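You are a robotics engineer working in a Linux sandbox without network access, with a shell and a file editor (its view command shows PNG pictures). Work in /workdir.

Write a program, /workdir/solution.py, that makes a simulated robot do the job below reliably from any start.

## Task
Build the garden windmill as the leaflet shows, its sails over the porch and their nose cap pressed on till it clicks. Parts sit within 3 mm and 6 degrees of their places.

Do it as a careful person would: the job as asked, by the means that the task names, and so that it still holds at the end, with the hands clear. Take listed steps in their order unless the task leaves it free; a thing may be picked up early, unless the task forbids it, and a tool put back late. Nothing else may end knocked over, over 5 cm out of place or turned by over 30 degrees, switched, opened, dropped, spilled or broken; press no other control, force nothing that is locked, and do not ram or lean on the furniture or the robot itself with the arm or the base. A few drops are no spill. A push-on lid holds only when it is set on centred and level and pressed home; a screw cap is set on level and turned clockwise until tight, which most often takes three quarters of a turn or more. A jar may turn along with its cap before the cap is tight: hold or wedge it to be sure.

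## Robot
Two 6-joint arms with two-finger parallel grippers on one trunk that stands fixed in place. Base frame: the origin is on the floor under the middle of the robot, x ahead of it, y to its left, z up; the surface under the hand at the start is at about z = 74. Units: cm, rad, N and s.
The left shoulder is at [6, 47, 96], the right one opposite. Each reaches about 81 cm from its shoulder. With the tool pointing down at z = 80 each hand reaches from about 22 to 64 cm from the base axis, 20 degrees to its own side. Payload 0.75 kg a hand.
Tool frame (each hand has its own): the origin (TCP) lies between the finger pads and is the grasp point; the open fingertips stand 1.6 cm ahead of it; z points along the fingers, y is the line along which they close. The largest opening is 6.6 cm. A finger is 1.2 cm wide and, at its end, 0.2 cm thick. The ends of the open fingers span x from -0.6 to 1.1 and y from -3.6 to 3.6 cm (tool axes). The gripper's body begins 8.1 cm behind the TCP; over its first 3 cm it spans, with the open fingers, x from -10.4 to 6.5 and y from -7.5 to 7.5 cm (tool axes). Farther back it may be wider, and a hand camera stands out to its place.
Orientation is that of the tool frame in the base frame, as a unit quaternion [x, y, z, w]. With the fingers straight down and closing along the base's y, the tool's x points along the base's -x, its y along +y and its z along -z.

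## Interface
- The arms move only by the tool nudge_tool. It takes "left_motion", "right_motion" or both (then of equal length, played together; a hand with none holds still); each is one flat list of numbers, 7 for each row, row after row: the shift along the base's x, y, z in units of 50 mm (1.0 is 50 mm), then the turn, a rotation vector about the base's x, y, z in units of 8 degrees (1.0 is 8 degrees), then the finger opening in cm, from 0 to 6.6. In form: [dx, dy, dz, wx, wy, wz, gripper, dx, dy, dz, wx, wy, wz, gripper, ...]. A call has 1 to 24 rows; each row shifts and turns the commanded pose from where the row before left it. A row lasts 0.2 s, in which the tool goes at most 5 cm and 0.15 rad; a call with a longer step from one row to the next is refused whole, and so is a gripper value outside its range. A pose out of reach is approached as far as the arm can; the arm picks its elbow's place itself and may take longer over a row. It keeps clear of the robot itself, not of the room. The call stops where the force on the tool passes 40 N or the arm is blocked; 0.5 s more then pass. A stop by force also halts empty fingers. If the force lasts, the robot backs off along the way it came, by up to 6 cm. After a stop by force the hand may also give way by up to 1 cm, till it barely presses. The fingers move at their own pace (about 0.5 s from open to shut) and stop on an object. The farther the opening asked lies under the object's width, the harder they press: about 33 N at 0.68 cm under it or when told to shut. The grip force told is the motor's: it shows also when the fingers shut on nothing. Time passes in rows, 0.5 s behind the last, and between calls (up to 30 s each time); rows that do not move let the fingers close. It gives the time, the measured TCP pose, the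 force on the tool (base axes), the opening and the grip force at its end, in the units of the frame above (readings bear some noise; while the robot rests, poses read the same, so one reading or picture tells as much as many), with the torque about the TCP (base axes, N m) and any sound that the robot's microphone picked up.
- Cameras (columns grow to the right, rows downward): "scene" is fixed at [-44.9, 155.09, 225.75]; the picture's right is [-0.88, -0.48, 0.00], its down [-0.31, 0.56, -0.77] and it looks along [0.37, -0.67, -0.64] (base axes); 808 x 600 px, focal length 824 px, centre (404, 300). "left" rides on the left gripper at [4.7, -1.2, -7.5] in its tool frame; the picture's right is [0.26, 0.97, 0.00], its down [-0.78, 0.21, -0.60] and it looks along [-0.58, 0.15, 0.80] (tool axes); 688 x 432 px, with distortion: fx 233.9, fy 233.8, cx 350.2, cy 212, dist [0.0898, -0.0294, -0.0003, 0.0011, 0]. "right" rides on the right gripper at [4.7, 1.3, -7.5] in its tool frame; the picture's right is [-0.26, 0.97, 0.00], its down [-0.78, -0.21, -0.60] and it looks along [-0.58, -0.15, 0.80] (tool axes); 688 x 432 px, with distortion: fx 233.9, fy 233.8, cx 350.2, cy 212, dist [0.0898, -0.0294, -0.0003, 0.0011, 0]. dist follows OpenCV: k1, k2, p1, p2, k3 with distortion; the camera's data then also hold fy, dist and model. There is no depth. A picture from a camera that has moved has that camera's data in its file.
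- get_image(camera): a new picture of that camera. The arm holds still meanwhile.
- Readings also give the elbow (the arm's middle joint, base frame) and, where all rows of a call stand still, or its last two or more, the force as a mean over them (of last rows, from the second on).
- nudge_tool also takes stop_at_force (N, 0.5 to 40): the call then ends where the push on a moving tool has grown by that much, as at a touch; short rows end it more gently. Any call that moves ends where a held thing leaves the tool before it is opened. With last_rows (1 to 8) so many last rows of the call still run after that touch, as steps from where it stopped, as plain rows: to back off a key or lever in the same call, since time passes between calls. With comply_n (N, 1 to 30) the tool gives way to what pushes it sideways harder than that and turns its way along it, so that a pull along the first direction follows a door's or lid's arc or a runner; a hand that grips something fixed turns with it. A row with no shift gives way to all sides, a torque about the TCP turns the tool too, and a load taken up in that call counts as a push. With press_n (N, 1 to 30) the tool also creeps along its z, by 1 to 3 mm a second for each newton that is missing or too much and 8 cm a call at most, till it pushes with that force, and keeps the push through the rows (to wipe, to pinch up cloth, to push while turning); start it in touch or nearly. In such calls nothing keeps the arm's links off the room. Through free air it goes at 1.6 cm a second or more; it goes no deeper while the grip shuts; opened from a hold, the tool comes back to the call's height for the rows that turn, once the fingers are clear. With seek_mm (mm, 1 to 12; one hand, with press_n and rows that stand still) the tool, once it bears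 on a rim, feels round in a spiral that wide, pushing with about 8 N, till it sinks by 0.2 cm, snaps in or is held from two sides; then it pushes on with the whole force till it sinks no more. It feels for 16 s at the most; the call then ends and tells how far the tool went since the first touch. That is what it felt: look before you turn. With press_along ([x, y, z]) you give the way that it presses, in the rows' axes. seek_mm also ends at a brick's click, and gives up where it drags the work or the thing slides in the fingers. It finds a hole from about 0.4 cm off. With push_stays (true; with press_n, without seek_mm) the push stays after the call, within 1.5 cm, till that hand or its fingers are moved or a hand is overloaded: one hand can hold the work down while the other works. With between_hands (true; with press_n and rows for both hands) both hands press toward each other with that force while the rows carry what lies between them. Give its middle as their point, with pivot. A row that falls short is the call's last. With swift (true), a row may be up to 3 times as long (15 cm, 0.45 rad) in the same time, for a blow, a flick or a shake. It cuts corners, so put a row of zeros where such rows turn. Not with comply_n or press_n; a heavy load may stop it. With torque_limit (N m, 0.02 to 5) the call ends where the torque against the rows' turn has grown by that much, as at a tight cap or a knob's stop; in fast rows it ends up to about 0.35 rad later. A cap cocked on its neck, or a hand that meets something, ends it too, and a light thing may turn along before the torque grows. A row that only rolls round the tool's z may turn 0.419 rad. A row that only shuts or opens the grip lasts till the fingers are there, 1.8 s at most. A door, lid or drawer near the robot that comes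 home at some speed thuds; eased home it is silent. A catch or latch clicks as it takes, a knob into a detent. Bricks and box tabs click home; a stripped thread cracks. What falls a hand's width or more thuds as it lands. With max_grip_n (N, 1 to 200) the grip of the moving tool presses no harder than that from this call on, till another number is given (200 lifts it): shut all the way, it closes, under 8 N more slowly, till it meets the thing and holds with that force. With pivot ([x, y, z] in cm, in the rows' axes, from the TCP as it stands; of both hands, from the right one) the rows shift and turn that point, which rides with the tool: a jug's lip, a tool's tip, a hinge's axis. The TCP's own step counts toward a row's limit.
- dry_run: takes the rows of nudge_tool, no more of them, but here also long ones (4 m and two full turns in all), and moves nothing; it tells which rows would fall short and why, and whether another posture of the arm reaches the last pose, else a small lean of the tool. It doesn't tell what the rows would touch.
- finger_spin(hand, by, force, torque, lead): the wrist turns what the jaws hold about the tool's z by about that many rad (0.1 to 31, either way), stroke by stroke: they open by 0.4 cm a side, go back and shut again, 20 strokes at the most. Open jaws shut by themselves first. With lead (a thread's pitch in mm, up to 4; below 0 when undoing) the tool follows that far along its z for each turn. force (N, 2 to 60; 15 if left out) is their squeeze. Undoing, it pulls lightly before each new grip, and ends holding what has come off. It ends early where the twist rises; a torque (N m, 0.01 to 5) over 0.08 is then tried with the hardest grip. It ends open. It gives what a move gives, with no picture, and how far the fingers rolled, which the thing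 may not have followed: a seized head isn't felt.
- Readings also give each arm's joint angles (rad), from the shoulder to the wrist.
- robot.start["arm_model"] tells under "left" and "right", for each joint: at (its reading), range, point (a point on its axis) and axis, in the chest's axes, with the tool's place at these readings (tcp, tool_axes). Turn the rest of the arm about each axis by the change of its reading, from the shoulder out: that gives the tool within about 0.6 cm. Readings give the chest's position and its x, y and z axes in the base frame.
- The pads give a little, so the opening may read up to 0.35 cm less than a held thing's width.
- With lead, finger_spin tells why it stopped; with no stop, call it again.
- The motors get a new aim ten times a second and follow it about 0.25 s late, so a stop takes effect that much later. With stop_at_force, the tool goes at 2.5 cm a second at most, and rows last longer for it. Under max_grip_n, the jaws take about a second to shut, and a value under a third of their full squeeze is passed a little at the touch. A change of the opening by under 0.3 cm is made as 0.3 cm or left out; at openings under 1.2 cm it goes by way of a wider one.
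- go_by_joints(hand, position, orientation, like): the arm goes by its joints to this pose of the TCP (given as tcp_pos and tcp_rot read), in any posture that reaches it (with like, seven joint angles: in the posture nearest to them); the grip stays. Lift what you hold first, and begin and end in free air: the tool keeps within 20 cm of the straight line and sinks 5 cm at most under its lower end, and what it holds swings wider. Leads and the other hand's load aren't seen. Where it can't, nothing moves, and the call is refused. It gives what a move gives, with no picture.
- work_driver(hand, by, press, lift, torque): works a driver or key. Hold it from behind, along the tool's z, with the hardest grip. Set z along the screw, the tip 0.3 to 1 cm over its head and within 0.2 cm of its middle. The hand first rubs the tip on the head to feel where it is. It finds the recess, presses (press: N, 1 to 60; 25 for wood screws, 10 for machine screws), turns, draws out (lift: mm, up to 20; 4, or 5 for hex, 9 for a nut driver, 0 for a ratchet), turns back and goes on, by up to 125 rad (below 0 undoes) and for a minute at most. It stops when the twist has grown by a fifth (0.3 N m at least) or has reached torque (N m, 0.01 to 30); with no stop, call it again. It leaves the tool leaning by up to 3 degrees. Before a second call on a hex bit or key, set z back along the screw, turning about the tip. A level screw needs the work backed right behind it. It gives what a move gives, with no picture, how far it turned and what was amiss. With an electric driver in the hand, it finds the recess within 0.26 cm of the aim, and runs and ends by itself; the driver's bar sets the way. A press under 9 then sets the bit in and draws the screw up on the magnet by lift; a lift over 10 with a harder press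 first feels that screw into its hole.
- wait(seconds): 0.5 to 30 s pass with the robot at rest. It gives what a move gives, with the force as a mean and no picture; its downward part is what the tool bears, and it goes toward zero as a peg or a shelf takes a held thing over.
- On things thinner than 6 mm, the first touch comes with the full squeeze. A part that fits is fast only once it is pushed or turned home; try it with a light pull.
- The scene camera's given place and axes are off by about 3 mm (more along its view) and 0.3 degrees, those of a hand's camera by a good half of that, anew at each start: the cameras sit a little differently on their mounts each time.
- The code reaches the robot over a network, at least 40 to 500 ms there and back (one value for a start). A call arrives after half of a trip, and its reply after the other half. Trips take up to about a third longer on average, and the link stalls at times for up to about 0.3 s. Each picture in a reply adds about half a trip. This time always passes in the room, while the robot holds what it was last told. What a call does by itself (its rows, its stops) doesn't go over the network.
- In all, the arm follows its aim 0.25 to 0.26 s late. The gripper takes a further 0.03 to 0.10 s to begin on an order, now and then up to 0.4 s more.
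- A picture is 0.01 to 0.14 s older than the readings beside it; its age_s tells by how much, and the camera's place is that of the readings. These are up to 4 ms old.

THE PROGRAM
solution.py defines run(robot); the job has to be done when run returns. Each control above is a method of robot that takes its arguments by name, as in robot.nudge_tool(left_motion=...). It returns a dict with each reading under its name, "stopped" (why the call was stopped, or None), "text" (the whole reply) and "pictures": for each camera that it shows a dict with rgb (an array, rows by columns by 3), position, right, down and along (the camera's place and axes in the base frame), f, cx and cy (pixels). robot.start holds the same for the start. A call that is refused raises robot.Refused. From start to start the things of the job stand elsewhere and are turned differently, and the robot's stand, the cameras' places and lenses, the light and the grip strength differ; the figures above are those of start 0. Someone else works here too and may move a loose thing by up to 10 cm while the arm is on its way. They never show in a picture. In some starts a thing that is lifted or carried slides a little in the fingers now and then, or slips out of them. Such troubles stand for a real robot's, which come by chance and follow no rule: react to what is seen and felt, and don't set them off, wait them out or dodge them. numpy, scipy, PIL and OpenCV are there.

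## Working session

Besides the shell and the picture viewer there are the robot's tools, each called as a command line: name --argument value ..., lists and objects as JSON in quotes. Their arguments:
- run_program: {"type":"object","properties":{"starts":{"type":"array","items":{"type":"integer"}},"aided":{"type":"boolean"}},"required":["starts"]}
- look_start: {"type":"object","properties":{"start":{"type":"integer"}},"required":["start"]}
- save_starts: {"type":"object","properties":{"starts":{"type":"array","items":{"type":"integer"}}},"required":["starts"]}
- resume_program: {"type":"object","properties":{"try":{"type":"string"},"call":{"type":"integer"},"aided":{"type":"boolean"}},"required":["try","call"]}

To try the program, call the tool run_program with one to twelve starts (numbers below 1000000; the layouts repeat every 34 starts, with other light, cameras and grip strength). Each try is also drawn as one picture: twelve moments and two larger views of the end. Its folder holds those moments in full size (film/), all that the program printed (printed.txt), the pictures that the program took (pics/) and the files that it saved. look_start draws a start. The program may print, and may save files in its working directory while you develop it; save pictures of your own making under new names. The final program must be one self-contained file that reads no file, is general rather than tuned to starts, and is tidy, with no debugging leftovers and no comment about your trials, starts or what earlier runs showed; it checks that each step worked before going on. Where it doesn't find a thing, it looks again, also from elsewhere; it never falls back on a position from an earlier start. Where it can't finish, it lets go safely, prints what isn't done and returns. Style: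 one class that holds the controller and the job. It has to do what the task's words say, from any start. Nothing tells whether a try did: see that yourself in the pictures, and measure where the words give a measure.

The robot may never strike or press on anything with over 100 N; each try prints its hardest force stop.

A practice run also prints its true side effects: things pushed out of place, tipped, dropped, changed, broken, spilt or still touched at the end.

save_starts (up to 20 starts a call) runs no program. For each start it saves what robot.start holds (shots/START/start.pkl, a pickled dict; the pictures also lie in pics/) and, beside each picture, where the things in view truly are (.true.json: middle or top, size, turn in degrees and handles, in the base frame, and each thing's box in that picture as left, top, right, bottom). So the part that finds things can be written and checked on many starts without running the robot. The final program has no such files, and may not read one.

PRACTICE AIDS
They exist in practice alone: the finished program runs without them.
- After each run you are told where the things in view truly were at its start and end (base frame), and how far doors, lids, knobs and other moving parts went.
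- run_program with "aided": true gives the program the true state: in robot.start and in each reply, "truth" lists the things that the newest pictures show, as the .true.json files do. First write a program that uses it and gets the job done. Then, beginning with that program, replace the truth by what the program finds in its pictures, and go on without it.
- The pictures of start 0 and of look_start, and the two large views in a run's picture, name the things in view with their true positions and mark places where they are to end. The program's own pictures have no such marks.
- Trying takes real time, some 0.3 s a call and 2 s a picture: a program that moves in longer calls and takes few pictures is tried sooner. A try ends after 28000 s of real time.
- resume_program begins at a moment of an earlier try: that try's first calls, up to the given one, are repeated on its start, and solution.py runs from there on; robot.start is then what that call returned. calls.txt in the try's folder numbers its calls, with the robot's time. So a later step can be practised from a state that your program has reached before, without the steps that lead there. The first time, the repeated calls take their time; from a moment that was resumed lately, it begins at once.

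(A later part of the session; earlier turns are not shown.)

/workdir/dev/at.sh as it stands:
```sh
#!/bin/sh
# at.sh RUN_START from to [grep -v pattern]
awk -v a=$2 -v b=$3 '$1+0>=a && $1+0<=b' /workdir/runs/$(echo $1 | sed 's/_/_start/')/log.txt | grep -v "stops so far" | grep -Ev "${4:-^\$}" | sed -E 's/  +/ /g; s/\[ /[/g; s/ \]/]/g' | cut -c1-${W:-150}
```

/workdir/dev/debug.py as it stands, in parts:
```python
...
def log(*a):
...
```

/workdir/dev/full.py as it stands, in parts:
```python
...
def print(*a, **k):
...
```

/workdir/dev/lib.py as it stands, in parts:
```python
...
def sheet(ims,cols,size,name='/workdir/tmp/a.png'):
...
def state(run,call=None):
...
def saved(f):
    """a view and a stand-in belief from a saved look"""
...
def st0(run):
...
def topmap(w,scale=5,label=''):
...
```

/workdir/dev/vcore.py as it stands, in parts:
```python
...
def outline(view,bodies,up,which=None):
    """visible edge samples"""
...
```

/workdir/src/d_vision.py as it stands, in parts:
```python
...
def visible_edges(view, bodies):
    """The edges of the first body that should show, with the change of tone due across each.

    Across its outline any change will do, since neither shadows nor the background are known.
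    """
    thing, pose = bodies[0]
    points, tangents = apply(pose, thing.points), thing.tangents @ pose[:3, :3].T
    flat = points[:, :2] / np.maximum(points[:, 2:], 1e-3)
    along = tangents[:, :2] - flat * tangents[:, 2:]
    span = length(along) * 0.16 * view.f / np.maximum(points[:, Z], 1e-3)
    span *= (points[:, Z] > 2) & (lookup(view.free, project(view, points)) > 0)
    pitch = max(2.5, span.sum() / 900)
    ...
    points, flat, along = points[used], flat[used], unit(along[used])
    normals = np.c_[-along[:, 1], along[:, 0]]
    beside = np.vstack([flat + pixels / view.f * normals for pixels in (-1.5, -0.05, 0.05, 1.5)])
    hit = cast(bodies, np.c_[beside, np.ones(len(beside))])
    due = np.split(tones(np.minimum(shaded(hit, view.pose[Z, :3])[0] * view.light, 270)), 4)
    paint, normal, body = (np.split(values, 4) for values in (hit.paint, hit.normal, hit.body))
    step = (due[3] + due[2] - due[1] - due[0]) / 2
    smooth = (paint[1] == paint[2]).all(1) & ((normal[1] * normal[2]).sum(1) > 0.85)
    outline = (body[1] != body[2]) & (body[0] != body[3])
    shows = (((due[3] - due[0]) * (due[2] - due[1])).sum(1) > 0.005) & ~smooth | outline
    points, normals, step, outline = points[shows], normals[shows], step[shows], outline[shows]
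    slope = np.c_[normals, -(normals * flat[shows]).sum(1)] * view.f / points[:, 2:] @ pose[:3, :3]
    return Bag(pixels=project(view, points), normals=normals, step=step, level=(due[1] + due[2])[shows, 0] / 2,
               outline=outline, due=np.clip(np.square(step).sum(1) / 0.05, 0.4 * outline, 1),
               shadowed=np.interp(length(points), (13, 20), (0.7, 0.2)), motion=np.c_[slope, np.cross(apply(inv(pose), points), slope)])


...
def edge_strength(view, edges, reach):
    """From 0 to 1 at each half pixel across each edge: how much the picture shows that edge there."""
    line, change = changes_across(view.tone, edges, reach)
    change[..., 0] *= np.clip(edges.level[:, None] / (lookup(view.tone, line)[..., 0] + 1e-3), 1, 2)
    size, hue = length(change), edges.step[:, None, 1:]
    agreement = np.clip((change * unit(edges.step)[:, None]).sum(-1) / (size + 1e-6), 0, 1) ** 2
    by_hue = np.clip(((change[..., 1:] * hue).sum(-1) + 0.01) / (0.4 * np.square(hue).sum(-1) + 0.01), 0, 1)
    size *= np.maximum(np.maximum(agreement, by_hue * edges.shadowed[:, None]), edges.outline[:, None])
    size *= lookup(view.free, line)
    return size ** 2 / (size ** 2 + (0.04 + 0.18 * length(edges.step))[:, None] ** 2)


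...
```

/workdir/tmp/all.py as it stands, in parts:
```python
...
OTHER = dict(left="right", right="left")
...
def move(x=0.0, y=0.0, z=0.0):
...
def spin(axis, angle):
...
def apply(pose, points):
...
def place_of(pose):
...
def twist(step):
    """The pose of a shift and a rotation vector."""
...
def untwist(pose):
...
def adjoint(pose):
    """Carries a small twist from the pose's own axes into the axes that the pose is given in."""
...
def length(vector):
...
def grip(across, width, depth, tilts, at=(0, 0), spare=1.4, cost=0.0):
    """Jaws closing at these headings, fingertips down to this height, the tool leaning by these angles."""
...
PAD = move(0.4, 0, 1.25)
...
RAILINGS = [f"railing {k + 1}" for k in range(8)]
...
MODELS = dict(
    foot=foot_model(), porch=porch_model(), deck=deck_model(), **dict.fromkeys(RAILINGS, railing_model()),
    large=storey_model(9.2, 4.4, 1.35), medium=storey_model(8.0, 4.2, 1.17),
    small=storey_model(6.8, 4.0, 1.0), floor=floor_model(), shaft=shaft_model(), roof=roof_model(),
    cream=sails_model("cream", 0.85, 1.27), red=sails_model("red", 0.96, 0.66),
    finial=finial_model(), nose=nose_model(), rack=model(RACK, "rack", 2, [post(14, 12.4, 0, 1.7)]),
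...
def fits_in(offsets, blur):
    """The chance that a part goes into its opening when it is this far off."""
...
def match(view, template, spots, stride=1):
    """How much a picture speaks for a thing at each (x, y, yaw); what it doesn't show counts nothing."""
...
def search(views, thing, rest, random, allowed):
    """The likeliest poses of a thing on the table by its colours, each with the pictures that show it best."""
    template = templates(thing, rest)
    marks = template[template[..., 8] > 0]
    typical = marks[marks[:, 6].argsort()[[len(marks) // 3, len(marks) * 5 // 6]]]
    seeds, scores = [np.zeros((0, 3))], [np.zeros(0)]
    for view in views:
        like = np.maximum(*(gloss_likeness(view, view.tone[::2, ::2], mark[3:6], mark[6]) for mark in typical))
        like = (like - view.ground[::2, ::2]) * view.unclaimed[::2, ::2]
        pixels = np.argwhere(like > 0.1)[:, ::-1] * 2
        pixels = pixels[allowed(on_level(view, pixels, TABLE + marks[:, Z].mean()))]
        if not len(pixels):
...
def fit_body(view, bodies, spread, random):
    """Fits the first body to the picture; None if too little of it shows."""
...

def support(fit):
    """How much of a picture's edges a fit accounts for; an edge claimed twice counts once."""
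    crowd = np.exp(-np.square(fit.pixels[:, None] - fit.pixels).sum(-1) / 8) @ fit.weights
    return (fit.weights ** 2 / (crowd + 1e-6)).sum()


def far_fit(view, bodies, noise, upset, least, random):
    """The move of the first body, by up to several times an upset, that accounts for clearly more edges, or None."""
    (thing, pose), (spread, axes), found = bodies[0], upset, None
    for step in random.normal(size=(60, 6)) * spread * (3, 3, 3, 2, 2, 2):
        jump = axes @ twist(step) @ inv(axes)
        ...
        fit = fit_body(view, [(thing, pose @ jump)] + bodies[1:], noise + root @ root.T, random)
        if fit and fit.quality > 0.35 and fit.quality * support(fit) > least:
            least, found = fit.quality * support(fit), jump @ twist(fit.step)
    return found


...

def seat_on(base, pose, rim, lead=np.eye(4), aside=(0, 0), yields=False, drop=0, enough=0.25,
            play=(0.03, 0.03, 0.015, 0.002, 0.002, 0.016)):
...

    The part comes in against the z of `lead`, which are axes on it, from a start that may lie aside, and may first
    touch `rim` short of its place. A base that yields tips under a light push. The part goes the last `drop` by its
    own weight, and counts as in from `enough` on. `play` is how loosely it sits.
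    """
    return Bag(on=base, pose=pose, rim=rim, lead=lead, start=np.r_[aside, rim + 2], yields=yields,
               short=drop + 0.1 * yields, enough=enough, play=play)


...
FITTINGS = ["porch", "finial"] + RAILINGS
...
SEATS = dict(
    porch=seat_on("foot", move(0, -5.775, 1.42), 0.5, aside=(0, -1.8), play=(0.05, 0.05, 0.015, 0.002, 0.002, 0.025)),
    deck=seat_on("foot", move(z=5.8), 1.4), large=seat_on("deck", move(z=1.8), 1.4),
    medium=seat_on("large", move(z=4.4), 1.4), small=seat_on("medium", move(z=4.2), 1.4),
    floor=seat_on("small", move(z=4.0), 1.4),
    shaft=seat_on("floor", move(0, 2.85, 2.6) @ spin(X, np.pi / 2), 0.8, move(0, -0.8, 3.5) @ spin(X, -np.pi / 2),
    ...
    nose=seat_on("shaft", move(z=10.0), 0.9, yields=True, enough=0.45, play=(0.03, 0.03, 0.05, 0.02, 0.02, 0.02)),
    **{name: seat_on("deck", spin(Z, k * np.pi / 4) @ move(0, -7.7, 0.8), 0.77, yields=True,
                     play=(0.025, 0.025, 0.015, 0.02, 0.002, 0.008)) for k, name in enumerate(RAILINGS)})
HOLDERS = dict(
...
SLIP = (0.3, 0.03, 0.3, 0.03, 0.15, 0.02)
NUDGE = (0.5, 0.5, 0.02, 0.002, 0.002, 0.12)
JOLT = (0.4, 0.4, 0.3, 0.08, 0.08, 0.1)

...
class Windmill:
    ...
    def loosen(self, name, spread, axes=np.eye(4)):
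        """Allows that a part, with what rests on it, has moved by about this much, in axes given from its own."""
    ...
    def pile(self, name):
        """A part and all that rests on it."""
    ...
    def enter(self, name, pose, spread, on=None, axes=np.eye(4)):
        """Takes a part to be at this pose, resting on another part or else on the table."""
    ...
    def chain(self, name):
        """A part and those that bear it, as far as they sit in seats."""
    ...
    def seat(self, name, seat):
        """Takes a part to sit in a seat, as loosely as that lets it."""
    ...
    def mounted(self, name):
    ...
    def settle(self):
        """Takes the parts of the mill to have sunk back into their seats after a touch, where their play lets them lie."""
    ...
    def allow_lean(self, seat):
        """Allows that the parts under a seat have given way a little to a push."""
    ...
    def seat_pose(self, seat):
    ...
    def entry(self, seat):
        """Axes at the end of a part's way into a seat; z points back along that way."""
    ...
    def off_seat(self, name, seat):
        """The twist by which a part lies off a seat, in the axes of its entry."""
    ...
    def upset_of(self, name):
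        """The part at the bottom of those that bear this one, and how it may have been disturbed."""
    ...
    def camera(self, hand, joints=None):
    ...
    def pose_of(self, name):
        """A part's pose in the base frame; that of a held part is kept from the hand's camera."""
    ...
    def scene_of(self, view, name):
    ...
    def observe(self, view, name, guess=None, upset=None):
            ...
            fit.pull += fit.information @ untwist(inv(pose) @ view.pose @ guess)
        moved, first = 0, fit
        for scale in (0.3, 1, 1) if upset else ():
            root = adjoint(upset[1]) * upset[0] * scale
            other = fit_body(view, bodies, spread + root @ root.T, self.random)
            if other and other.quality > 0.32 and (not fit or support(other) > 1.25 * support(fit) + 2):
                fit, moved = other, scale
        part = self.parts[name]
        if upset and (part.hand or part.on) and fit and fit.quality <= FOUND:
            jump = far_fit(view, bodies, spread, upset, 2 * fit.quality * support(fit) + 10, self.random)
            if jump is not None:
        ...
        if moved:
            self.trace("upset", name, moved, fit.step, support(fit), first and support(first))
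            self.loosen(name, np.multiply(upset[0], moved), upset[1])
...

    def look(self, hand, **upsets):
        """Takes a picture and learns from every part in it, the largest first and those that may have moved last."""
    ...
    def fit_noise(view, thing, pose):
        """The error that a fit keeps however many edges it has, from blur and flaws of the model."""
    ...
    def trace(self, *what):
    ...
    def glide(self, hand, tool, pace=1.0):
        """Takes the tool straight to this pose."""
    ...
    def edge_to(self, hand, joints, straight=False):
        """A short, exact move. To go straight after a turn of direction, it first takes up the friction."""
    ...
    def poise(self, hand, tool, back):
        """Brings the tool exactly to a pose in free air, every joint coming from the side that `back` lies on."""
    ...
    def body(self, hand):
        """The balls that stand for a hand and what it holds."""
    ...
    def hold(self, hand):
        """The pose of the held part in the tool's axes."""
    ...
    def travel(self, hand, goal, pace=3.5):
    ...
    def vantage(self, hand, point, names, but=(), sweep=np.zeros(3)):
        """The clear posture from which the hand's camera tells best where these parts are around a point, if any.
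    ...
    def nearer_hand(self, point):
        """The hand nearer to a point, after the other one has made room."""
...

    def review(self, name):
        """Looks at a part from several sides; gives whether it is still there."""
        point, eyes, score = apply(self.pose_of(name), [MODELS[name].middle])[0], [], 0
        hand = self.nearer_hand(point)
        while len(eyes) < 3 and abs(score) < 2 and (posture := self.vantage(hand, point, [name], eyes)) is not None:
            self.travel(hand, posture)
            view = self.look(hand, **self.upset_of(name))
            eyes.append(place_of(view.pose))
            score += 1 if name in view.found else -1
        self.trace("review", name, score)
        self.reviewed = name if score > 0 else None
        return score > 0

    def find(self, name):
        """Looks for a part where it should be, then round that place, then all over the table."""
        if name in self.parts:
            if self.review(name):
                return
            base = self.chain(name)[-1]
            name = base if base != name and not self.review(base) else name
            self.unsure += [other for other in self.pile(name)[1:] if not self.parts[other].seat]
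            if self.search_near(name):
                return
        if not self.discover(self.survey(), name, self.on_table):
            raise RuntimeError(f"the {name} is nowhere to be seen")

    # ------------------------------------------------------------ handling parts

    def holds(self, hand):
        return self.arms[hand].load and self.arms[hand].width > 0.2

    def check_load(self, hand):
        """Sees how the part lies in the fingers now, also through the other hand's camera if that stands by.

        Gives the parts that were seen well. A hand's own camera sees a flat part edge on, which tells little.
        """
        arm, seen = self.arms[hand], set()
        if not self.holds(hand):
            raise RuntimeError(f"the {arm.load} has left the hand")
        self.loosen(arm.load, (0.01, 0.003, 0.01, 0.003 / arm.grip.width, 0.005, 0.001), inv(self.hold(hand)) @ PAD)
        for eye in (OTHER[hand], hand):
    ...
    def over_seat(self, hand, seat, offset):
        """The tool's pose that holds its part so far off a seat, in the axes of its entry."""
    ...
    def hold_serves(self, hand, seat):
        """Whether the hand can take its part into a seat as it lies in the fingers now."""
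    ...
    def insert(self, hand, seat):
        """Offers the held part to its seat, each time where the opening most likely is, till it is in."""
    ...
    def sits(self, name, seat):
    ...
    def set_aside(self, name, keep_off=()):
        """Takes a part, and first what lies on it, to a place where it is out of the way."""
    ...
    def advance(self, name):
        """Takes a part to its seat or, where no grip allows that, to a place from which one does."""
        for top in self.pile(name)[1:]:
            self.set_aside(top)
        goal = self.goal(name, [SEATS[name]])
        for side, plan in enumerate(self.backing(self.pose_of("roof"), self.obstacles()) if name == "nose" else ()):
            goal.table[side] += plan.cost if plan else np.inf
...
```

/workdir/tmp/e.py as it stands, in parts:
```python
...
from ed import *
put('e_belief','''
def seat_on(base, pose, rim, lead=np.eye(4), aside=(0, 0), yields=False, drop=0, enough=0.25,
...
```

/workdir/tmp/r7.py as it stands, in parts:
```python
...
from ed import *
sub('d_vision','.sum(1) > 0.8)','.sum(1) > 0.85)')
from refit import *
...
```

```bash
cd /workdir && python - <<'EOF'
import sys; sys.path.insert(0,'dev'); from ed import *
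sub('d_vision','Across its outline any change will do, since neither shadows nor the background are known.','Across the outline of a near body any change will do, since the hands\' shadows and the background are not known.')
sub('d_vision','outline = (body[1] != body[2]) & (body[0] != body[3])','outline = (body[1] != body[2]) & (body[0] != body[3]) & (length(points) < 29)')
sub('d_vision','''               outline=outline, due=np.clip(np.square(step).sum(1) / 0.05, 0.4 * outline, 1),
''','''               anyhow=np.maximum(outline, 0.15 * (np.minimum(body[1], body[2])[shows] < 0)),
               due=np.clip(np.square(step).sum(1) / 0.05, 0.4 * outline, 1),
''')
sub('d_vision','edges.outline[:, None])','edges.anyhow[:, None])')
EOF
cd dev; python det.py 2>&1 | cut -c1-130 | grep -vE "^(leaflet|large|medium|small|roof|block|nose|floor|cream)"
```

```text
18 10.7 ['porch [ 0.2 -0.4  0. ] -180 rev=True']
28 10.6 ['lying']
red      [0.7  0.36 0.53] worst [ 0.59  0.29  0.45 33.  ] [ 0.63  0.34  0.46 25.  ] false [0.32 0.05 0.3  2.  ] [0.39 0.13 0.32 8.
deck     [0.55 0.31 0.41] worst [0.45 0.28 0.31 7.  ] [ 0.47  0.24  0.35 28.  ] false [0. 0. 0. 0.] [ 0.15  0.24  0.04 23.  ]
rack     [0.72 0.39 0.53] worst [ 0.57  0.23  0.46 24.  ] [0.63 0.32 0.46 0.  ] false [0.39 0.19 0.29 8.  ] [0.43 0.18 0.34 9.  ]
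porch    [0.63 0.29 0.49] worst [0.34 0.14 0.27 0.  ] [0.43 0.17 0.34 6.  ] false [ 0.22  0.12  0.16 31.  ] [ 0.23  0.12  0.17 11.
finial   [0.58 0.33 0.41] worst [0.39 0.14 0.32 6.  ] [0.39 0.2  0.29 3.  ] false [ 0.1   0.01  0.1  23.  ] [ 0.14  0.02  0.13 16.
foot [(0, 3), (1, 0), (1, 1)] deck [(1, 0), (1, 1), (1, 2)] porch [(0, 0), (0, 1), (0, 2)] floor [(1, 0), (1, 1), (1, 2)] roof [(0
```

```bash
cd /workdir && grep -A14 "543 FAIL" runs/041_start82/log.txt | cut -c1-170 | tail -14; cat dev/full.py; python - <<'EOF'
import sys; sys.path.insert(0,'dev'); from ed import *
put('d_vision','''
def support(fit):
    """How well a picture bears a fit out: the edges it accounts for, each counted once, times its quality."""
    crowd = np.exp(-np.square(fit.pixels[:, None] - fit.pixels).sum(-1) / 8) @ fit.weights
    return fit.quality * (fit.weights ** 2 / (crowd + 1e-6)).sum()
''')
sub('d_vision','''fit.quality > 0.35 and fit.quality * support(fit) > least:
            least, found = fit.quality * support(fit), jump''','''fit.quality > 0.35 and support(fit) > least:
            least, found = support(fit), jump''')
sub('e_belief','''        moved, first = 0, fit
''','''        moved, least = 0, 1.3 * support(fit) + 0.7 if fit else 0
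''')
sub('e_belief','''            if other and other.quality > 0.32 and (not fit or support(other) > 1.25 * support(fit) + 2):
                fit, moved = other, scale
''','''            if other and other.quality > 0.29 and support(other) > least:
                fit, moved, least = other, scale, 1.1 * support(other)
''')
sub('e_belief','2 * fit.quality * support(fit) + 10','2 * support(fit) + 10')
sub('e_belief','support(fit), first and support(first))','support(fit))')
EOF
cat > tmp/t1.py <<'EOF'
exec(open('/workdir/dev/lib.py').read())
for run,k,calls in (('041_93',3,(560,561,572,573,582,583,586,587,593,594,602,610,611,620,621,623,624)),('041_82',7,(398,399,405,406,415,416,426,427,441,442,447,448,452,454))):
  out=[]
  for c in calls:
    w,v=saved('%s_%d'%(run,c)); rest=w.pose_of('foot')@SEATS['deck'].pose; d=rest@inv(w.pose_of('deck'))
    for n in ['deck']+RAILINGS:
        if n=='deck' or w.pose_of(n)[2,3]>79 and n!=RAILINGS[k]: w.parts[n].pose=d@w.parts[n].pose
    ax=spin(Z,k*np.pi/4)@move(0,-4.8,0); sp=np.diag(np.square([.05,.05,.04,.004,.004,.012]))+w.fit_noise(v,MODELS['deck'],rest)
    b=w.scene_of(v,'deck'); fit=fit_body(v,b,sp,w.random); q0=fit.quality; least=1.3*support(fit)+.7
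    for s in (.3,1,1):
        r=adjoint(ax)*(.03,.05,.03,.1,.015,.005)*s; o=fit_body(v,b,sp+r@r.T,w.random)
        if o and o.quality>.29 and support(o)>least: fit,least=o,1.1*support(o)
    out.append('%d:%d>%d %.2f'%(c,100*q0,100*fit.quality,untwist(inv(ax)@twist(fit.step)@ax)[3]))
  print(' | '.join(out))
EOF
python tmp/t1.py
```

```text
543 FAIL index 0 is out of bounds for axis 0 with size 0 ook_around(last)), name, lambda points: self.on_table(points) & (length(points - last) < 25))
           ~~~~~~~~~~~~~^^^^^^^^^^^^^^^^^^^^^^^^^^^^^^^^^^^^^^^^^^^^^^^^^^^^^^^^^^^^^^^^^^^^^^^^^^^^^^^^^^^^^^^^^^^^^^^^^^^^^^^^^
  File "solution.py", line 1325, in discover
    found = self.locate(views, laden(name, seats), allowed, [np.eye(4), *TOPPLED.get(name, [])],
                        6 if name == "leaflet" else 1.5)
  File "solution.py", line 1251, in locate
    for rank, found in enumerate(search(views, thing, rest, self.random, allowed)):
                       ~~~~~~~~~^^^^^^^^^^^^^^^^^^^^^^^^^^^^^^^^^^^^^^^^^^^^^^^^^^
  File "solution.py", line 690, in search
    typical = marks[marks[:, 6].argsort()[[len(marks) // 3, len(marks) * 5 // 6]]]
                    ~~~~~~~~~~~~~~~~~~~~~^^^^^^^^^^^^^^^^^^^^^^^^^^^^^^^^^^^^^^^^
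IndexError: index 0 is out of bounds for axis 0 with size 0

543 ===== end cpu 114

_advance = Windmill.advance
def advance(w, n): save(w, n); return _advance(w, n)
Windmill.advance = advance
_place = Windmill.place_foot
def place(w): save(w, 'site'); return _place(w)
Windmill.place_foot = place
import builtins
def print(*a, **k):
    if 'file' not in k: log('TROUBLE' if 'Trouble' in a[0] else 'NOTE', *a, [f.name for f in traceback.extract_tb(__import__('sys').exc_info()[2])][2:])
    if 'file' in k or 'Trouble' not in a[0]: builtins.print(*a, **k)
def run(robot):
    w = begin(robot)
    try: w.build()
    except Exception as e: log('FAIL', e, traceback.format_exc()[-900:])
    save(w, 'end')
560:46>46 -0.00 | 561:55>55 0.00 | 572:31>41 0.04 | 573:31>52 0.05 | 582:31>41 0.04 | 583:32>52 0.04 | 586:21>42 0.08 | 587:14>51 0.09 | 593:24>37 0.05 | 594:17>50 0.06 | 602:34>40 0.03 | 610:34>42 0.03 | 611:49>49 0.03 | 620:6>46 0.21 | 621:8>53 0.22 | 623:4>52 0.35 | 624:6>46 0.35
398:43>43 0.00 | 399:54>54 0.00 | 405:22>45 0.08 | 406:17>45 0.10 | 415:8>44 0.19 | 416:13>51 0.20 | 426:7>44 0.19 | 427:12>52 0.18 | 441:5>5 0.00 | 442:6>6 0.00 | 447:7>7 0.00 | 448:3>3 0.00 | 452:9>9 0.00 | 454:5>5 0.00
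```

```bash
cd /workdir && sed -n '/^def laden/,$p' src/b_models.py; sed -n '/^RAILINGS/,/^def laden/p' src/b_models.py | head -30; grep -h " lower " runs/04[01]_start*/log.txt | wc -l; python - <<'EOF'
import glob,re,numpy as np,collections
G=collections.defaultdict(list)
for f in glob.glob('/workdir/runs/04[01]_start*/log.txt'):
    cur=None;seq=[]
    for l in open(f):
        m=re.match(r'\d+ plan (\w+).* to (\w+)',l)
        if m: cur=m[1] if m[2] not in ('None','rack','block') else None; seq=[]
        m=re.match(r'\d+ lower \[(.*)\] \[(.*)\]',l)
        if m and cur: seq.append((float(m[1].split()[2]),float(m[2].split()[2])))
        if ' hover ' in l and seq: G[cur].append((0,)+seq[-1]+(min(s[1] for s in seq),)); seq=[]
        if re.match(r'\d+ left ',l) and seq: G[cur].append((1,)+seq[-1]+(min(s[1] for s in seq),)); seq=[]
for k,v in G.items():
    v=np.array(v); ok=v[v[:,0]==1]; print(k,len(ok),'retries',len(v)-len(ok),'ok sunk pct',np.percentile(ok[:,3],(1,5,20,50)).round(2),'z',np.percentile(ok[:,1],(5,50,95)).round(2))
v=np.array(G['railing']); print(sorted(map(tuple,v[v[:,0]==0][:,1:3].tolist())))
EOF
```

```text
def laden(name, seats):
    """One model for a thing and the parts that sit on it in these seats."""
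    poses, shapes = {name: np.eye(4)}, list(MODELS[name].shapes)
    for other, seat in seats.items():
        poses[other], thing = poses[seat.on] @ seat.pose, MODELS[other]
        shapes += [(apply(poses[other], corners), paint) for corners, paint in (thing.bulk if other in RAILINGS else thing).shapes]
    return model(shapes, thing.key) if seats else MODELS[name]


RAILINGS = [f"railing {k + 1}" for k in range(8)]
RACK_PLACES = [move(x, 3.4 * row - 5.1, 1.0) for row in range(4) for x in (-3.5, 3.5)]
RACK = [(post(14, 12.4, 0, 1.0), "rack")] + [(box(-6.75, 6.75, y + 0.31 * side, y + 0.67 * side, 1.0, 1.7), "rack")
                                             for y in (-5.1, -1.7, 1.7, 5.1) for side in (1, -1)]
BLOCK = [(post(6, 5, 0, 3.2), "block"), (box(-3, 3, -7.5, -2.5, 0, 2), "block"),
         (box(-0.35, 0.35, -5.85, -5.15, 1.9, 2.01), "hole")]
BOARD = apply(spin(X, -29 * DEG), post(42, 0.02, 0, 30.2))
MODELS = dict(
    foot=foot_model(), porch=porch_model(), deck=deck_model(), **dict.fromkeys(RAILINGS, railing_model()),
    large=storey_model(9.2, 4.4, 1.35), medium=storey_model(8.0, 4.2, 1.17),
    small=storey_model(6.8, 4.0, 1.0), floor=floor_model(), shaft=shaft_model(), roof=roof_model(),
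    cream=sails_model("cream", 0.85, 1.27), red=sails_model("red", 0.96, 0.66),
    finial=finial_model(), nose=nose_model(), rack=model(RACK, "rack", 2, [post(14, 12.4, 0, 1.7)]),
    block=model(BLOCK, "block"),
    leaflet=model([(BOARD, "paper")], "paper", 1, [np.vstack([BOARD, BOARD * (1, 1, 0)])]))
MODELS["cap"] = Bag(bulk=MODELS["roof"].bulk, grips=grip(BY_X, 5.8, 0.3, LEANS, at=(0, 1.5)))
TOPPLED = dict(finial=[move(-1.9, 0, 0.685) @ spin(Y, np.pi / 2)])


def laden(name, seats):
2557
porch 24 retries 8 ok sunk pct [0. 0. 0. 0.] z [0.02 0.06 0.14]
deck 24 retries 6 ok sunk pct [0. 0. 0. 0.] z [-0.02  0.03  0.07]
railing 193 retries 24 ok sunk pct [-0.09 -0.02 -0.01  0.  ] z [-0.05  0.02  0.13]
large 22 retries 0 ok sunk pct [0. 0. 0. 0.] z [-0.02  0.02  0.07]
medium 22 retries 0 ok sunk pct [0. 0. 0. 0.] z [-0.08 -0.    0.06]
small 22 retries 0 ok sunk pct [0. 0. 0. 0.] z [-0.09  0.    0.03]
floor 22 retries 0 ok sunk pct [0. 0. 0. 0.] z [-0.06 -0.02  0.03]
shaft 22 retries 7 ok sunk pct [0. 0. 0. 0.] z [-0.03  0.03  0.15]
roof 22 retries 3 ok sunk pct [0. 0. 0. 0.] z [-0.02  0.01  0.04]
cream 22 retries 1 ok sunk pct [-0.24 -0.18 -0.1  -0.08] z [-0.04  0.04  0.12]
red 22 retries 6 ok sunk pct [-0.35 -0.15 -0.11 -0.04] z [-0.04  0.06  0.12]
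nose 22 retries 2 ok sunk pct [-0.4  -0.32 -0.24 -0.04] z [0.05 0.13 0.22]
finial 22 retries 1 ok sunk pct [0. 0. 0. 0.] z [-0.07  0.    0.29]
[(0.3, -0.03), (0.36, -0.07), (0.45, -0.17), (0.46, -0.31), (0.5, -0.12), (0.52, -0.02), (0.53, 0.01), (0.54, 0.0), (0.54, -0.0), (0.58, -0.12), (0.58, -0.02), (0.59, -0.07), (0.59, 0.02), (0.6, -0.01), (0.61, -0.15), (0.61, 0.01), (0.62, -0.01), (0.62, 0.01), (0.63, -0.07), (0.63, -0.01), (0.68, 0.0), (0.7, -0.0), (0.87, -0.16), (1.04, -0.47)]
```

```bash
cd /workdir && python - <<'EOF'
import sys; sys.path.insert(0,'dev'); from ed import *
sub('d_vision','marks = template[template[..., 8] > 0]','marks = template[template[..., 8 if template[..., 8].any() else 7] > 0]')
sub('e_belief','yields=False, drop=0, enough=0.25,','yields=False, hinge=None, drop=0, enough=0.25,')
sub('e_belief','''A base that yields tips under a light push. The part goes the last `drop` by its
    own weight, and counts as in from `enough` on. `play` is how loosely it sits.''','''A base that yields gives way to a light push, maybe by tipping about the x of
    `hinge`. The part goes the last `drop` by its own weight, and counts as in from `enough` on. `play` is how loosely
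    it sits.''')
sub('e_belief','yields=yields,\n','yields=yields, hinge=hinge,\n')
sub('e_belief','''0.77, yields=True,
                     play=(0.025, 0.025, 0.015, 0.02, 0.002, 0.008)) for k, name in enumerate(RAILINGS)})''','''0.77, yields=True, hinge=turn @ move(y=-4.8), enough=0.3,
                     play=(0.025, 0.025, 0.015, 0.02, 0.002, 0.008))
       for name, turn in zip(RAILINGS, spin(Z, np.arange(8) * np.pi / 4))})''')
sub('e_belief','spin(Z, k * np.pi / 4) @ move(0, -7.7, 0.8)','turn @ move(0, -7.7, 0.8)')
sub('e_belief','JOLT = (0.4','TIP = (0.03, 0.05, 0.03, 0.1, 0.015, 0.005)\nJOLT = (0.4')
put('h_job','''
    def review(self, name):
        """Looks at a part from several sides; gives whether it is still there, and notes if it has risen from its seat."""
        point, eyes, score = apply(self.pose_of(name), [MODELS[name].middle])[0], [], 0
        hand, loose = self.nearer_hand(point), name in FITTINGS + ["deck"] and self.mounted(name)
        while len(eyes) < 3 and abs(score) < 2 and (posture := self.vantage(hand, point, [name], eyes)) is not None:
            self.travel(hand, posture)
            view = self.look(hand, **self.upset_of(name), **({name: (JOLT, np.eye(4))} if loose else {}))
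            eyes.append(place_of(view.pose))
            score += 1 if name in view.found else -1
        self.trace("review", name, score)
        if loose and score > 0 and not self.sits(name, SEATS[name]):
            self.parts[name].seat = None
        self.reviewed = name if score > 0 else None
        return score > 0

    def check_load(self, hand, **upsets):
        """Sees how the part lies in the fingers now, also through the other hand's camera if that stands by.

        Gives the parts that were seen well. A hand's own camera sees a flat part edge on, which tells little.
        """
        arm, seen = self.arms[hand], set()
        if not self.holds(hand):
            raise RuntimeError(f"the {arm.load} has left the hand")
        self.loosen(arm.load, (0.01, 0.003, 0.01, 0.003 / arm.grip.width, 0.005, 0.001), inv(self.hold(hand)) @ PAD)
        for eye in (OTHER[hand], hand):
            if eye == hand and arm.grip.width < 0.6:
                seen |= set(self.look(eye, **upsets).found) - {arm.load}
            elif not self.arms[eye].parked:
                seen |= set(self.look(eye, **upsets, **{arm.load: (SLIP, inv(self.hold(hand)) @ PAD)}).found)
        return seen

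    def base_tips(self, hand, seat):
        """Looks at the held part and its seat; gives whether the base has tipped, or may have."""
        hinged = {} if seat.hinge is None else {seat.on: (TIP, seat.hinge)}
        seen = self.check_load(hand, **hinged)
        return any(base not in seen or length(self.off_seat(base, SEATS[base])[3:5]) > 0.04 for base in hinged)

    def watch(self, hand, seat):
        """Brings the other hand's camera to a new place from which it sees the held part meet its seat."""
        name, eye = self.arms[hand].load, OTHER[hand]
        posture = self.vantage(eye, place_of(self.entry(seat)), [name, seat.on or name],
                               [] if self.arms[eye].parked else [place_of(self.camera(eye))],
                               place_of(self.seat_pose(seat) - self.pose_of(name)))
        if posture is not None:
            self.travel(eye, posture)
            seen = self.check_load(hand)
            if seat.on and not seen & set(self.pile(self.chain(seat.on)[-1])):
                self.unsure.append(seat.on)
                raise RuntimeError(f"the {seat.on} is not where it was")

    def hover(self, hand, seat, spot, trim):
        """Holds the part still at a spot off the seat, and learns by how much the aim has to be trimmed for that.

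        Gives whether the base has stayed at rest.
        """
        name = self.arms[hand].load
        for _ in range(4):
            if spot[Z] > seat.rim:
                self.poise(hand, self.over_seat(hand, seat, spot + trim), 0.5 * self.entry(seat)[:3, Z])
            else:
                self.edge_to(hand, self.posture(hand, self.over_seat(hand, seat, spot + trim)))
            trim -= 0.5 * np.clip(self.off_seat(name, seat)[:3] - spot, -0.3, 0.3) * (spot[Z] > seat.rim)
            if self.base_tips(hand, seat):
                self.trace("tips", self.off_seat(name, seat))
                return False
            off = self.off_seat(name, seat)
            self.trace("hover", spot, off, trim)
            if (np.abs(off - np.r_[spot, 0, 0, 0]) < np.add(seat.play, (0.03, 0.03, 0.13, 0.02, 0.02, 0.01))).all():
                break
        return True

    def lower(self, hand, seat, spot, trim):
        """Feels toward the seat in short steps, which press only lightly, till the part stops or its base gives way."""
        name, start, stalls, gives = self.arms[hand].load, self.entry(seat), 0, False
        off = self.off_seat(name, seat)
        while stalls < 2 and off[Z] > seat.short + 0.04 and not gives:
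            aside = spot[:2] + np.clip(off[:2] - spot[:2], -0.25, 0.25) * (off[Z] < min(seat.rim, 1.2) - 0.25)
            depth = max(off[Z] - (0.25 if seat.yields else 0.35), seat.short - 0.1) - 0.15 * stalls
            self.edge_to(hand, self.posture(hand, self.over_seat(hand, seat, np.r_[aside, depth] + trim)))
            if seat.yields and self.off_seat(name, seat)[Z] < seat.rim - 0.1:
                self.allow_lean(seat)
                gives = self.base_tips(hand, seat) or place_of(inv(start) @ self.entry(seat))[Z] < -0.25
            before, off = off, self.off_seat(name, seat)
            stalls = stalls + 1 if before[Z] - off[Z] < 0.1 else 0
            self.trace("lower", off, place_of(inv(start) @ self.entry(seat)))
        if not seat.yields:
            self.check_load(hand)

    def insert(self, hand, seat):
        """Offers the held part to its seat, each time where the opening most likely is, till it is in."""
        name, trim = self.arms[hand].load, np.zeros(3)
        height = min(self.off_seat(name, seat)[Z] + 0.3, seat.rim + 0.25)
        guesses = self.random.normal(size=(500, 2)) * self.random.choice([0.05, 0.1, 0.16], (500, 1))
        guesses[0] = 0
        weights = np.ones(len(guesses))
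        for attempt in range(14):
            if seat.on and attempt in (2, 6, 10):
                if height > seat.rim:
                    self.glide(hand, self.over_seat(hand, seat, np.r_[0.25 * seat.start[:2], seat.rim + 1]))
                self.watch(hand, seat)
            if self.arms[hand].origin and not self.hold_serves(hand, seat):
                raise RuntimeError(f"the {name} has slid too far in the fingers")
            spot = np.r_[guesses[(fits_in(guesses[:, None] - guesses, 0.03) @ weights).argmax() * (attempt > 2)], height]
            clear = self.hover(hand, seat, spot, trim)
            if clear:
                self.lower(hand, seat, spot, trim)
            off = self.off_seat(name, seat)
            if off[Z] < seat.enough:
                return
            weights *= 1 - 0.8 * fits_in(guesses - off[:2], 0.02)
            height = min(off[Z] + 0.4, seat.rim + (0.25 if clear else 1))
            self.settle()
            self.edge_to(hand, self.posture(hand, self.over_seat(hand, seat, np.r_[off[:2], height] + trim)), True)
        self.unsure.append(seat.on or name)
        raise RuntimeError(f"the {name} does not go in")

    def confirm(self, hand, name, seat):
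        """Sees whether a part that has been let go sits in its seat."""
        self.settle()
        self.enter(name, self.seat_pose(seat), np.add(seat.play, (0.07, 0.07, 0.12, 0.02, 0.02, 0.02)), seat.on, seat.lead)
        seen = [other for eye in (hand, OTHER[hand]) if not self.arms[eye].parked
                for other in self.look(eye, **{name: (JOLT, seat.lead)} if eye == hand else {}).found]
        self.trace("left", name, name in seen, self.off_seat(name, seat))
        if seat.hinge is not None and seat.on not in seen:
            self.unsure.insert(0, seat.on)
        if not (name in seen and self.sits(name, seat) or self.review(name) and self.sits(name, seat)):
            raise RuntimeError(f"the {name} does not sit right")
        self.parts[name].seat = seat if seat.on else None
''')
sub('h_job','''        for top in self.pile(name)[1:]:
            self.set_aside(top)
        goal''','''        for top in self.pile(name)[1:]:
            if not self.parts[top].seat:
                self.set_aside(top)
        goal''')
EOF
W=170 dev/at.sh 041_86 20 260 "look|hover|lower|at grip|held|cand" | head -40; cat > tmp/t2.py <<'EOF'
exec(open('/workdir/dev/lib.py').read())
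fs=sorted(glob.glob('/workdir/runs/041_start86/state*.pkl')); print([f[-8:-4] for f in fs])
sheet([topmap(st0('041_86')),topmap(state('041_86'))],2,(750,400))
EOF
python tmp/t2.py
```

```text
26 facing deck [0. 431.4]
26 facing floor [0. 1121.74]
26 facing large [0. 1030.53]
26 facing medium [0. 925.47]
26 facing small [0. 1039.82]
26 facing roof [0. 245.28]
26 facing porch [0. 18.06]
26 facing roof [0. 352.24]
26 facing large [0. 1417.15]
26 facing small [0. 1060.96]
26 facing foot [0. 1239.27 1401.12 1470.57]
26 facing medium [0. 1262.66]
26 facing porch [7.77 0.]
26 facing floor [0. 1322.12]
26 facing deck [0. 878.01]
29 facing porch [0. 381.17]
29 ===== site cpu 14
29 site [50.16 -5.23 -1.31] [array([36. , -10. , -1.31]), array([36. , -10. , -1.75])] ['porch', 'finial'] 25.58
29 plan porch to None skew 0.00 right 0.50 2.60 -0.00
53 left porch True [0.12 -0.06 0.03 -0.01 -0. 0.]
53 plan finial to block skew 0.00 right -2.92 1.40 -0.00
83 left finial False [-0. 0. -0. -0. 0. 0.]
88 review finial -2
88 TROUBLE Trouble with the foot: the finial does not sit right. ['place_foot', 'set_aside', 'carry', 'deliver', 'confirm']
92 review finial -2
98 ===== site cpu 57
98 site [50.16 -5.24 -1.31] [] [] inf
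98 ===== porch cpu 120
98 plan porch to foot skew 0.00 right 0.28 2.60 0.17
121 left porch True [-0.01 0.04 0.01 -0. -0. 0.]
121 ===== deck cpu 121
121 plan deck to foot skew 0.00 left 0.97 3.00 0.64
162 left deck True [0.04 0.01 0.06 -0. 0. -0.]
162 ===== railing 4 cpu 125
162 plan railing 4 to deck skew 0.00 right 0.63 0.50 -0.50
209 left railing 4 True [0. 0.05 -0.01 0.02 -0. 0.]
209 ===== railing 3 cpu 129
209 plan railing 3 to deck skew 0.00 right 0.92 0.50 0.50
255 left railing 3 True [0.04 0.14 -0.01 0.05 0. -0.]
255 ===== railing 5 cpu 133
['0029', '0098', '0121', '0162', '0209', '0255', '0258']
```

View /workdir/tmp/a.png

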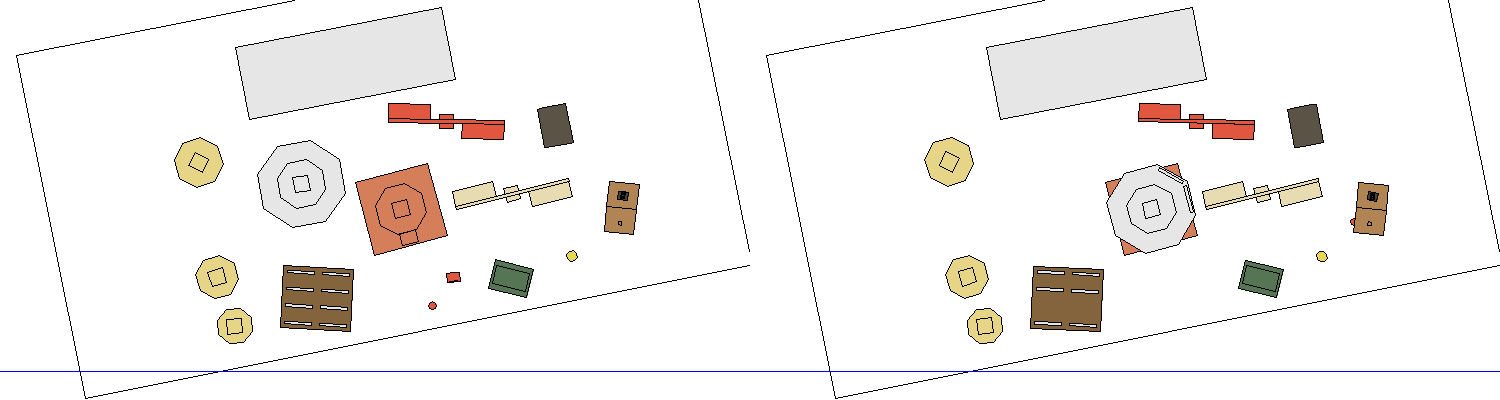

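```bash
cd /workdir && W=130 dev/at.sh 041_86 56 98 "cand"| sed -E 's/ (cre|red|dec|roo|nos|rac|flo|foo|por|rai.):[0-9]+//g'; ls runs/041_start86 | grep -E "v00[6-9]..jpg" | tr '\n' ' '; cd dev; python show.py 041_86 4 1.4 c 64 66 70 73 78 83 86 88 2>&1 | tail -1
```

```text
59 look right fin:43
59 at grip [-0.03 -0.05 0.05 0. -0. -0.]
62 look right fin:37
62 held 1.24 [-0.01 0.01 -0.1 0.01 -0. 0.]
64 look right blo:68 sha:45 fin:31
68 look right blo:71 sha:50 fin:34
68 hover [0. 0. 1.35] [-0.09 -0.07 1.23 -0. -0. 0.] [0.01 0.05 0.02]
71 look right blo:68 sha:48 fin:34
71 hover [0. 0. 1.35] [-0.08 0.03 1.23 -0. -0. 0.] [-0.01 0.07 0.02]
74 look right blo:66 sha:46 fin:33
74 hover [0. 0. 1.35] [-0.04 -0.02 1.28 -0. -0. 0.] [-0.01 0.11 0.]
75 lower [-0.06 0.01 0.95 -0. -0. -0.] [0. -0. 0.]
76 lower [-0.01 0.13 0.56 -0. 0. 0.] [0. -0. 0.]
77 lower [0.09 0.18 0.15 0. -0. -0.] [0. -0. 0.]
78 look right blo:46 sha:46 fin:38
83 look right blo:20 sha:39 fin:6
83 left finial False [-0. 0. -0. -0. 0. 0.]
85 look right blo:32 sha:49 fin:3
88 look right blo:10 fin:5
88 review finial -2
88 TROUBLE Trouble with the foot: the finial does not sit right. ['place_foot', 'set_aside', 'carry', 'deliver', 'confirm']
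90 look right blo:3 sha:29 fin:2
92 look right blo:29 sha:39 fin:0
92 review finial -2
98 ===== site cpu 57
98 site [50.16 -5.24 -1.31] [] [] inf
98 ===== porch cpu 120
98 plan porch to foot skew 0.00 right 0.28 2.60 0.17
v0062.jpg v0064.jpg v0068.jpg v0071.jpg v0074.jpg v0078.jpg v0083.jpg v0085.jpg v0088.jpg v0090.jpg v0092.jpg v0094.jpg v0096.jpg v0098.jpg TypeError: 'NoneType' object is not subscriptable
```

```bash
cd /workdir/dev; python show.py 041_86 4 1.6 220,60,480,280 59 62 64 74 78 83 85 88
```

```text
(no output)
```

View /workdir/tmp/a.png

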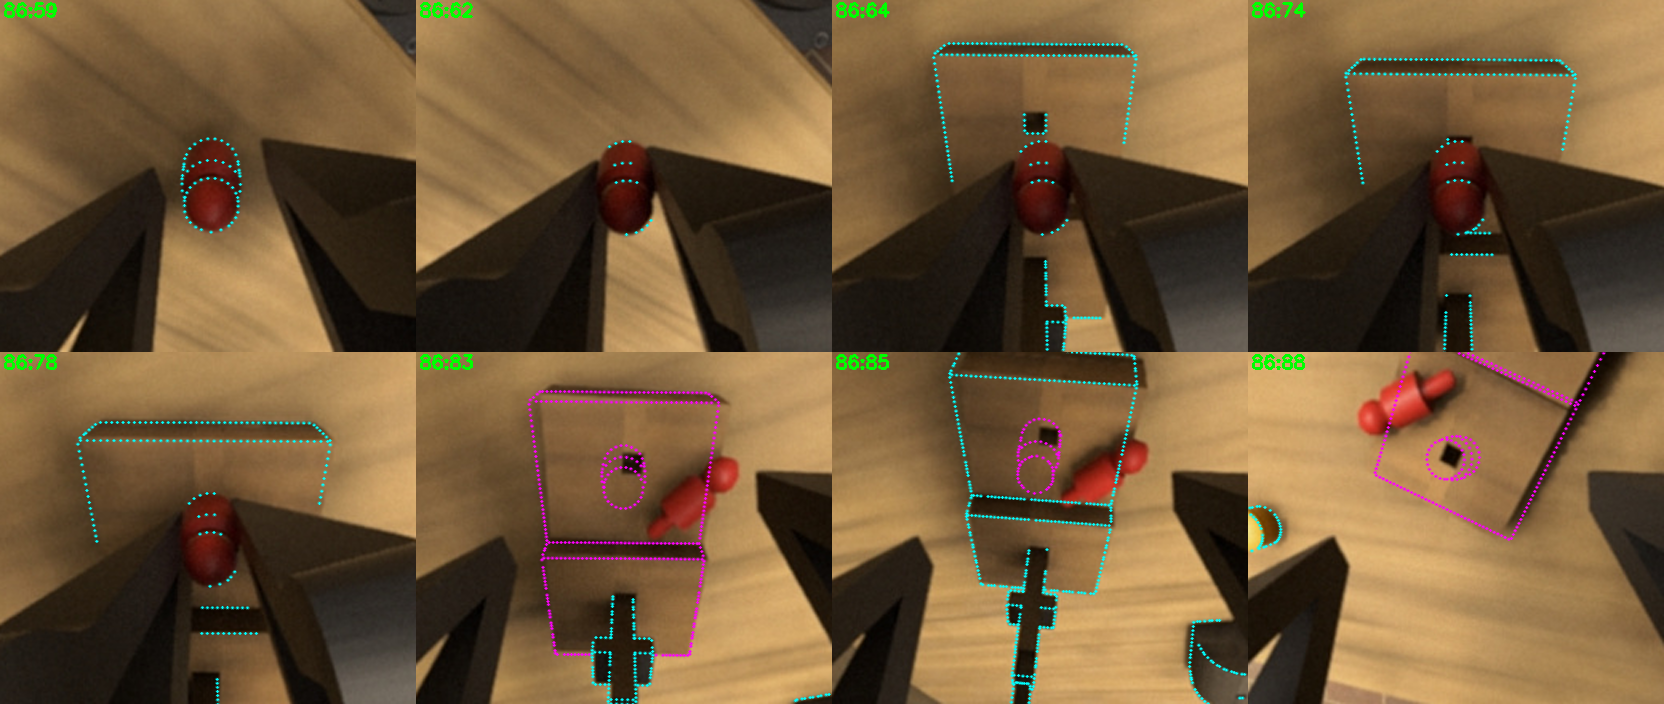

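```bash
cd /workdir; sed -n 75,84p runs/041_start86/calls.txt | cut -c1-220; awk '$1>=72 && $1<=78 {printf "%s %s ", $1,$4; for(i=NF-5;i<=NF;i++) printf "%.2f ", $i; printf " | miss "; for(i=0;i<6;i++) printf "%.1f ", 1000*($(17+i)-$(11+i)); printf " | move "; for(i=0;i<6;i++) printf "%.1f ", 1000*($(11+i)-$(5+i)); print ""}' runs/041_start86/edge.txt; grep -hE -B4 "left finial" runs/04[01]_start*/log.txt runs/03[78]_start*/log.txt | grep -E "lower|left finial" | sed -E 's/  +/ /g; s/\[ /[/g' | awk '/lower/{l=$3" "$4" "$5} /left/{printf "%s %s; ", l, $4}'
```

```text
75 152.0 s go_by_joints
76 153.1 s go_by_joints
77 154.2 s go_by_joints
78 154.6 s get_image
79 155.9 s go_by_joints
80 157.3 s nudge_tool
81 159.4 s nudge_tool
82 160.7 s nudge_tool
83 161.1 s get_image
84 164.3 s nudge_tool
72 poise -1.90 -0.60 -4.40 -0.01 -0.14 0.02  | miss 1.3 -0.4 -4.5 1.1 5.8 0.4  | move 6.6 -12.1 -13.9 8.8 20.4 -4.6 
73 poise 2.70 -0.20 2.60 0.03 0.16 -0.01  | miss -2.0 2.0 -4.1 1.0 -0.0 -5.6  | move -5.3 11.3 14.5 -11.1 -18.5 9.6 
75 lower 3.10 -0.20 2.70 0.00 0.16 0.00  | miss -1.0 -1.1 1.3 -3.1 -3.9 1.6  | move 3.2 6.3 3.8 -2.6 -8.5 7.0 
76 lower -5.20 -0.60 2.90 -0.04 0.14 -0.01  | miss 0.9 0.6 1.1 -1.1 -2.2 -2.5  | move 1.0 8.5 -0.5 3.0 -4.4 -1.5 
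77 lower 3.20 -0.70 2.60 -0.07 0.16 0.05  | miss -0.9 3.7 -4.4 5.9 0.2 -4.1  | move 0.7 5.8 4.8 1.0 -10.1 4.1 
[-0.01 -0.01 -0.1 True; [-0.08 0.04 0.04 True; [0.02 0.01 -0.06 True; [-0.03 0.15 -0.04 True; [-0. -0.01 -0.07 True; [-0.01 0.08 -0.04 True; [0.07 0.06 0.01 True; [-0.11 0. -0.01 True; [-0. 0.07 -0.07 True; [0.09 0.02 -0.06 True; [-0.02 -0.02 -0.04 True; [-0.18 0.38 0. True; [0.05 0.1 -0.01 True; [0.16 0.08 -0.14 True; [-0.01 -0.1 -0.16 False; [-0.04 -0.06 -0.04 True; [-0.08 -0.06 -0.06 True; [0. -0.1 0.12 True; [-0.03 0.04 0.16 True; [-0.04 0.09 0.15 True; [-0.05 -0. 0.32 True; [0.09 0.18 0.15 False; [-0.04 0.01 0.23 True; [-0.01 0.02 0.27 True; [0.14 -0.08 0.01 True; [-0.12 0.07 0.09 True; [0.03 -0.03 0.17 True; [0.01 0.05 0.29 True; [-0.08 0.08 -0.05 True; [-0.05 0.04 -0.03 True; [0.07 -0.05 -0. True; [0.04 0.11 -0.03 True; [-0.14 -0.05 -0.06 True; [-0.04 0.02 -0.05 True; [-0.03 0.14 -0.07 True; [-0.02 -0.01 -0.09 True; [0.04 0.1 -0.11 True; [0.04 0.1 -0.11 True; [0.06 0.05 -0.05 True; [-0.03 0.01 0.03 True; [-0. 0.12 0. True; [0.02 0.04 0. True; [0.08 -0.03 0.03 True; [-0.08 -0.04 -0.06 True; [0.13 -0.26 -0.04 True; [-0.11 0.09 -0.03 True; [0.04 0.04 -0.02 True; [-0.03 -0.03 -0.07 True; [-0.07 -0. -0.03 True; [-0.18 -0.11 -0.02 True; [0. -0.01 -0. True; [0.04 0.05 -0.02 True; [0.2 -0.09 -0.1 True; [-0.01 0.04 -0.09 True; 
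```

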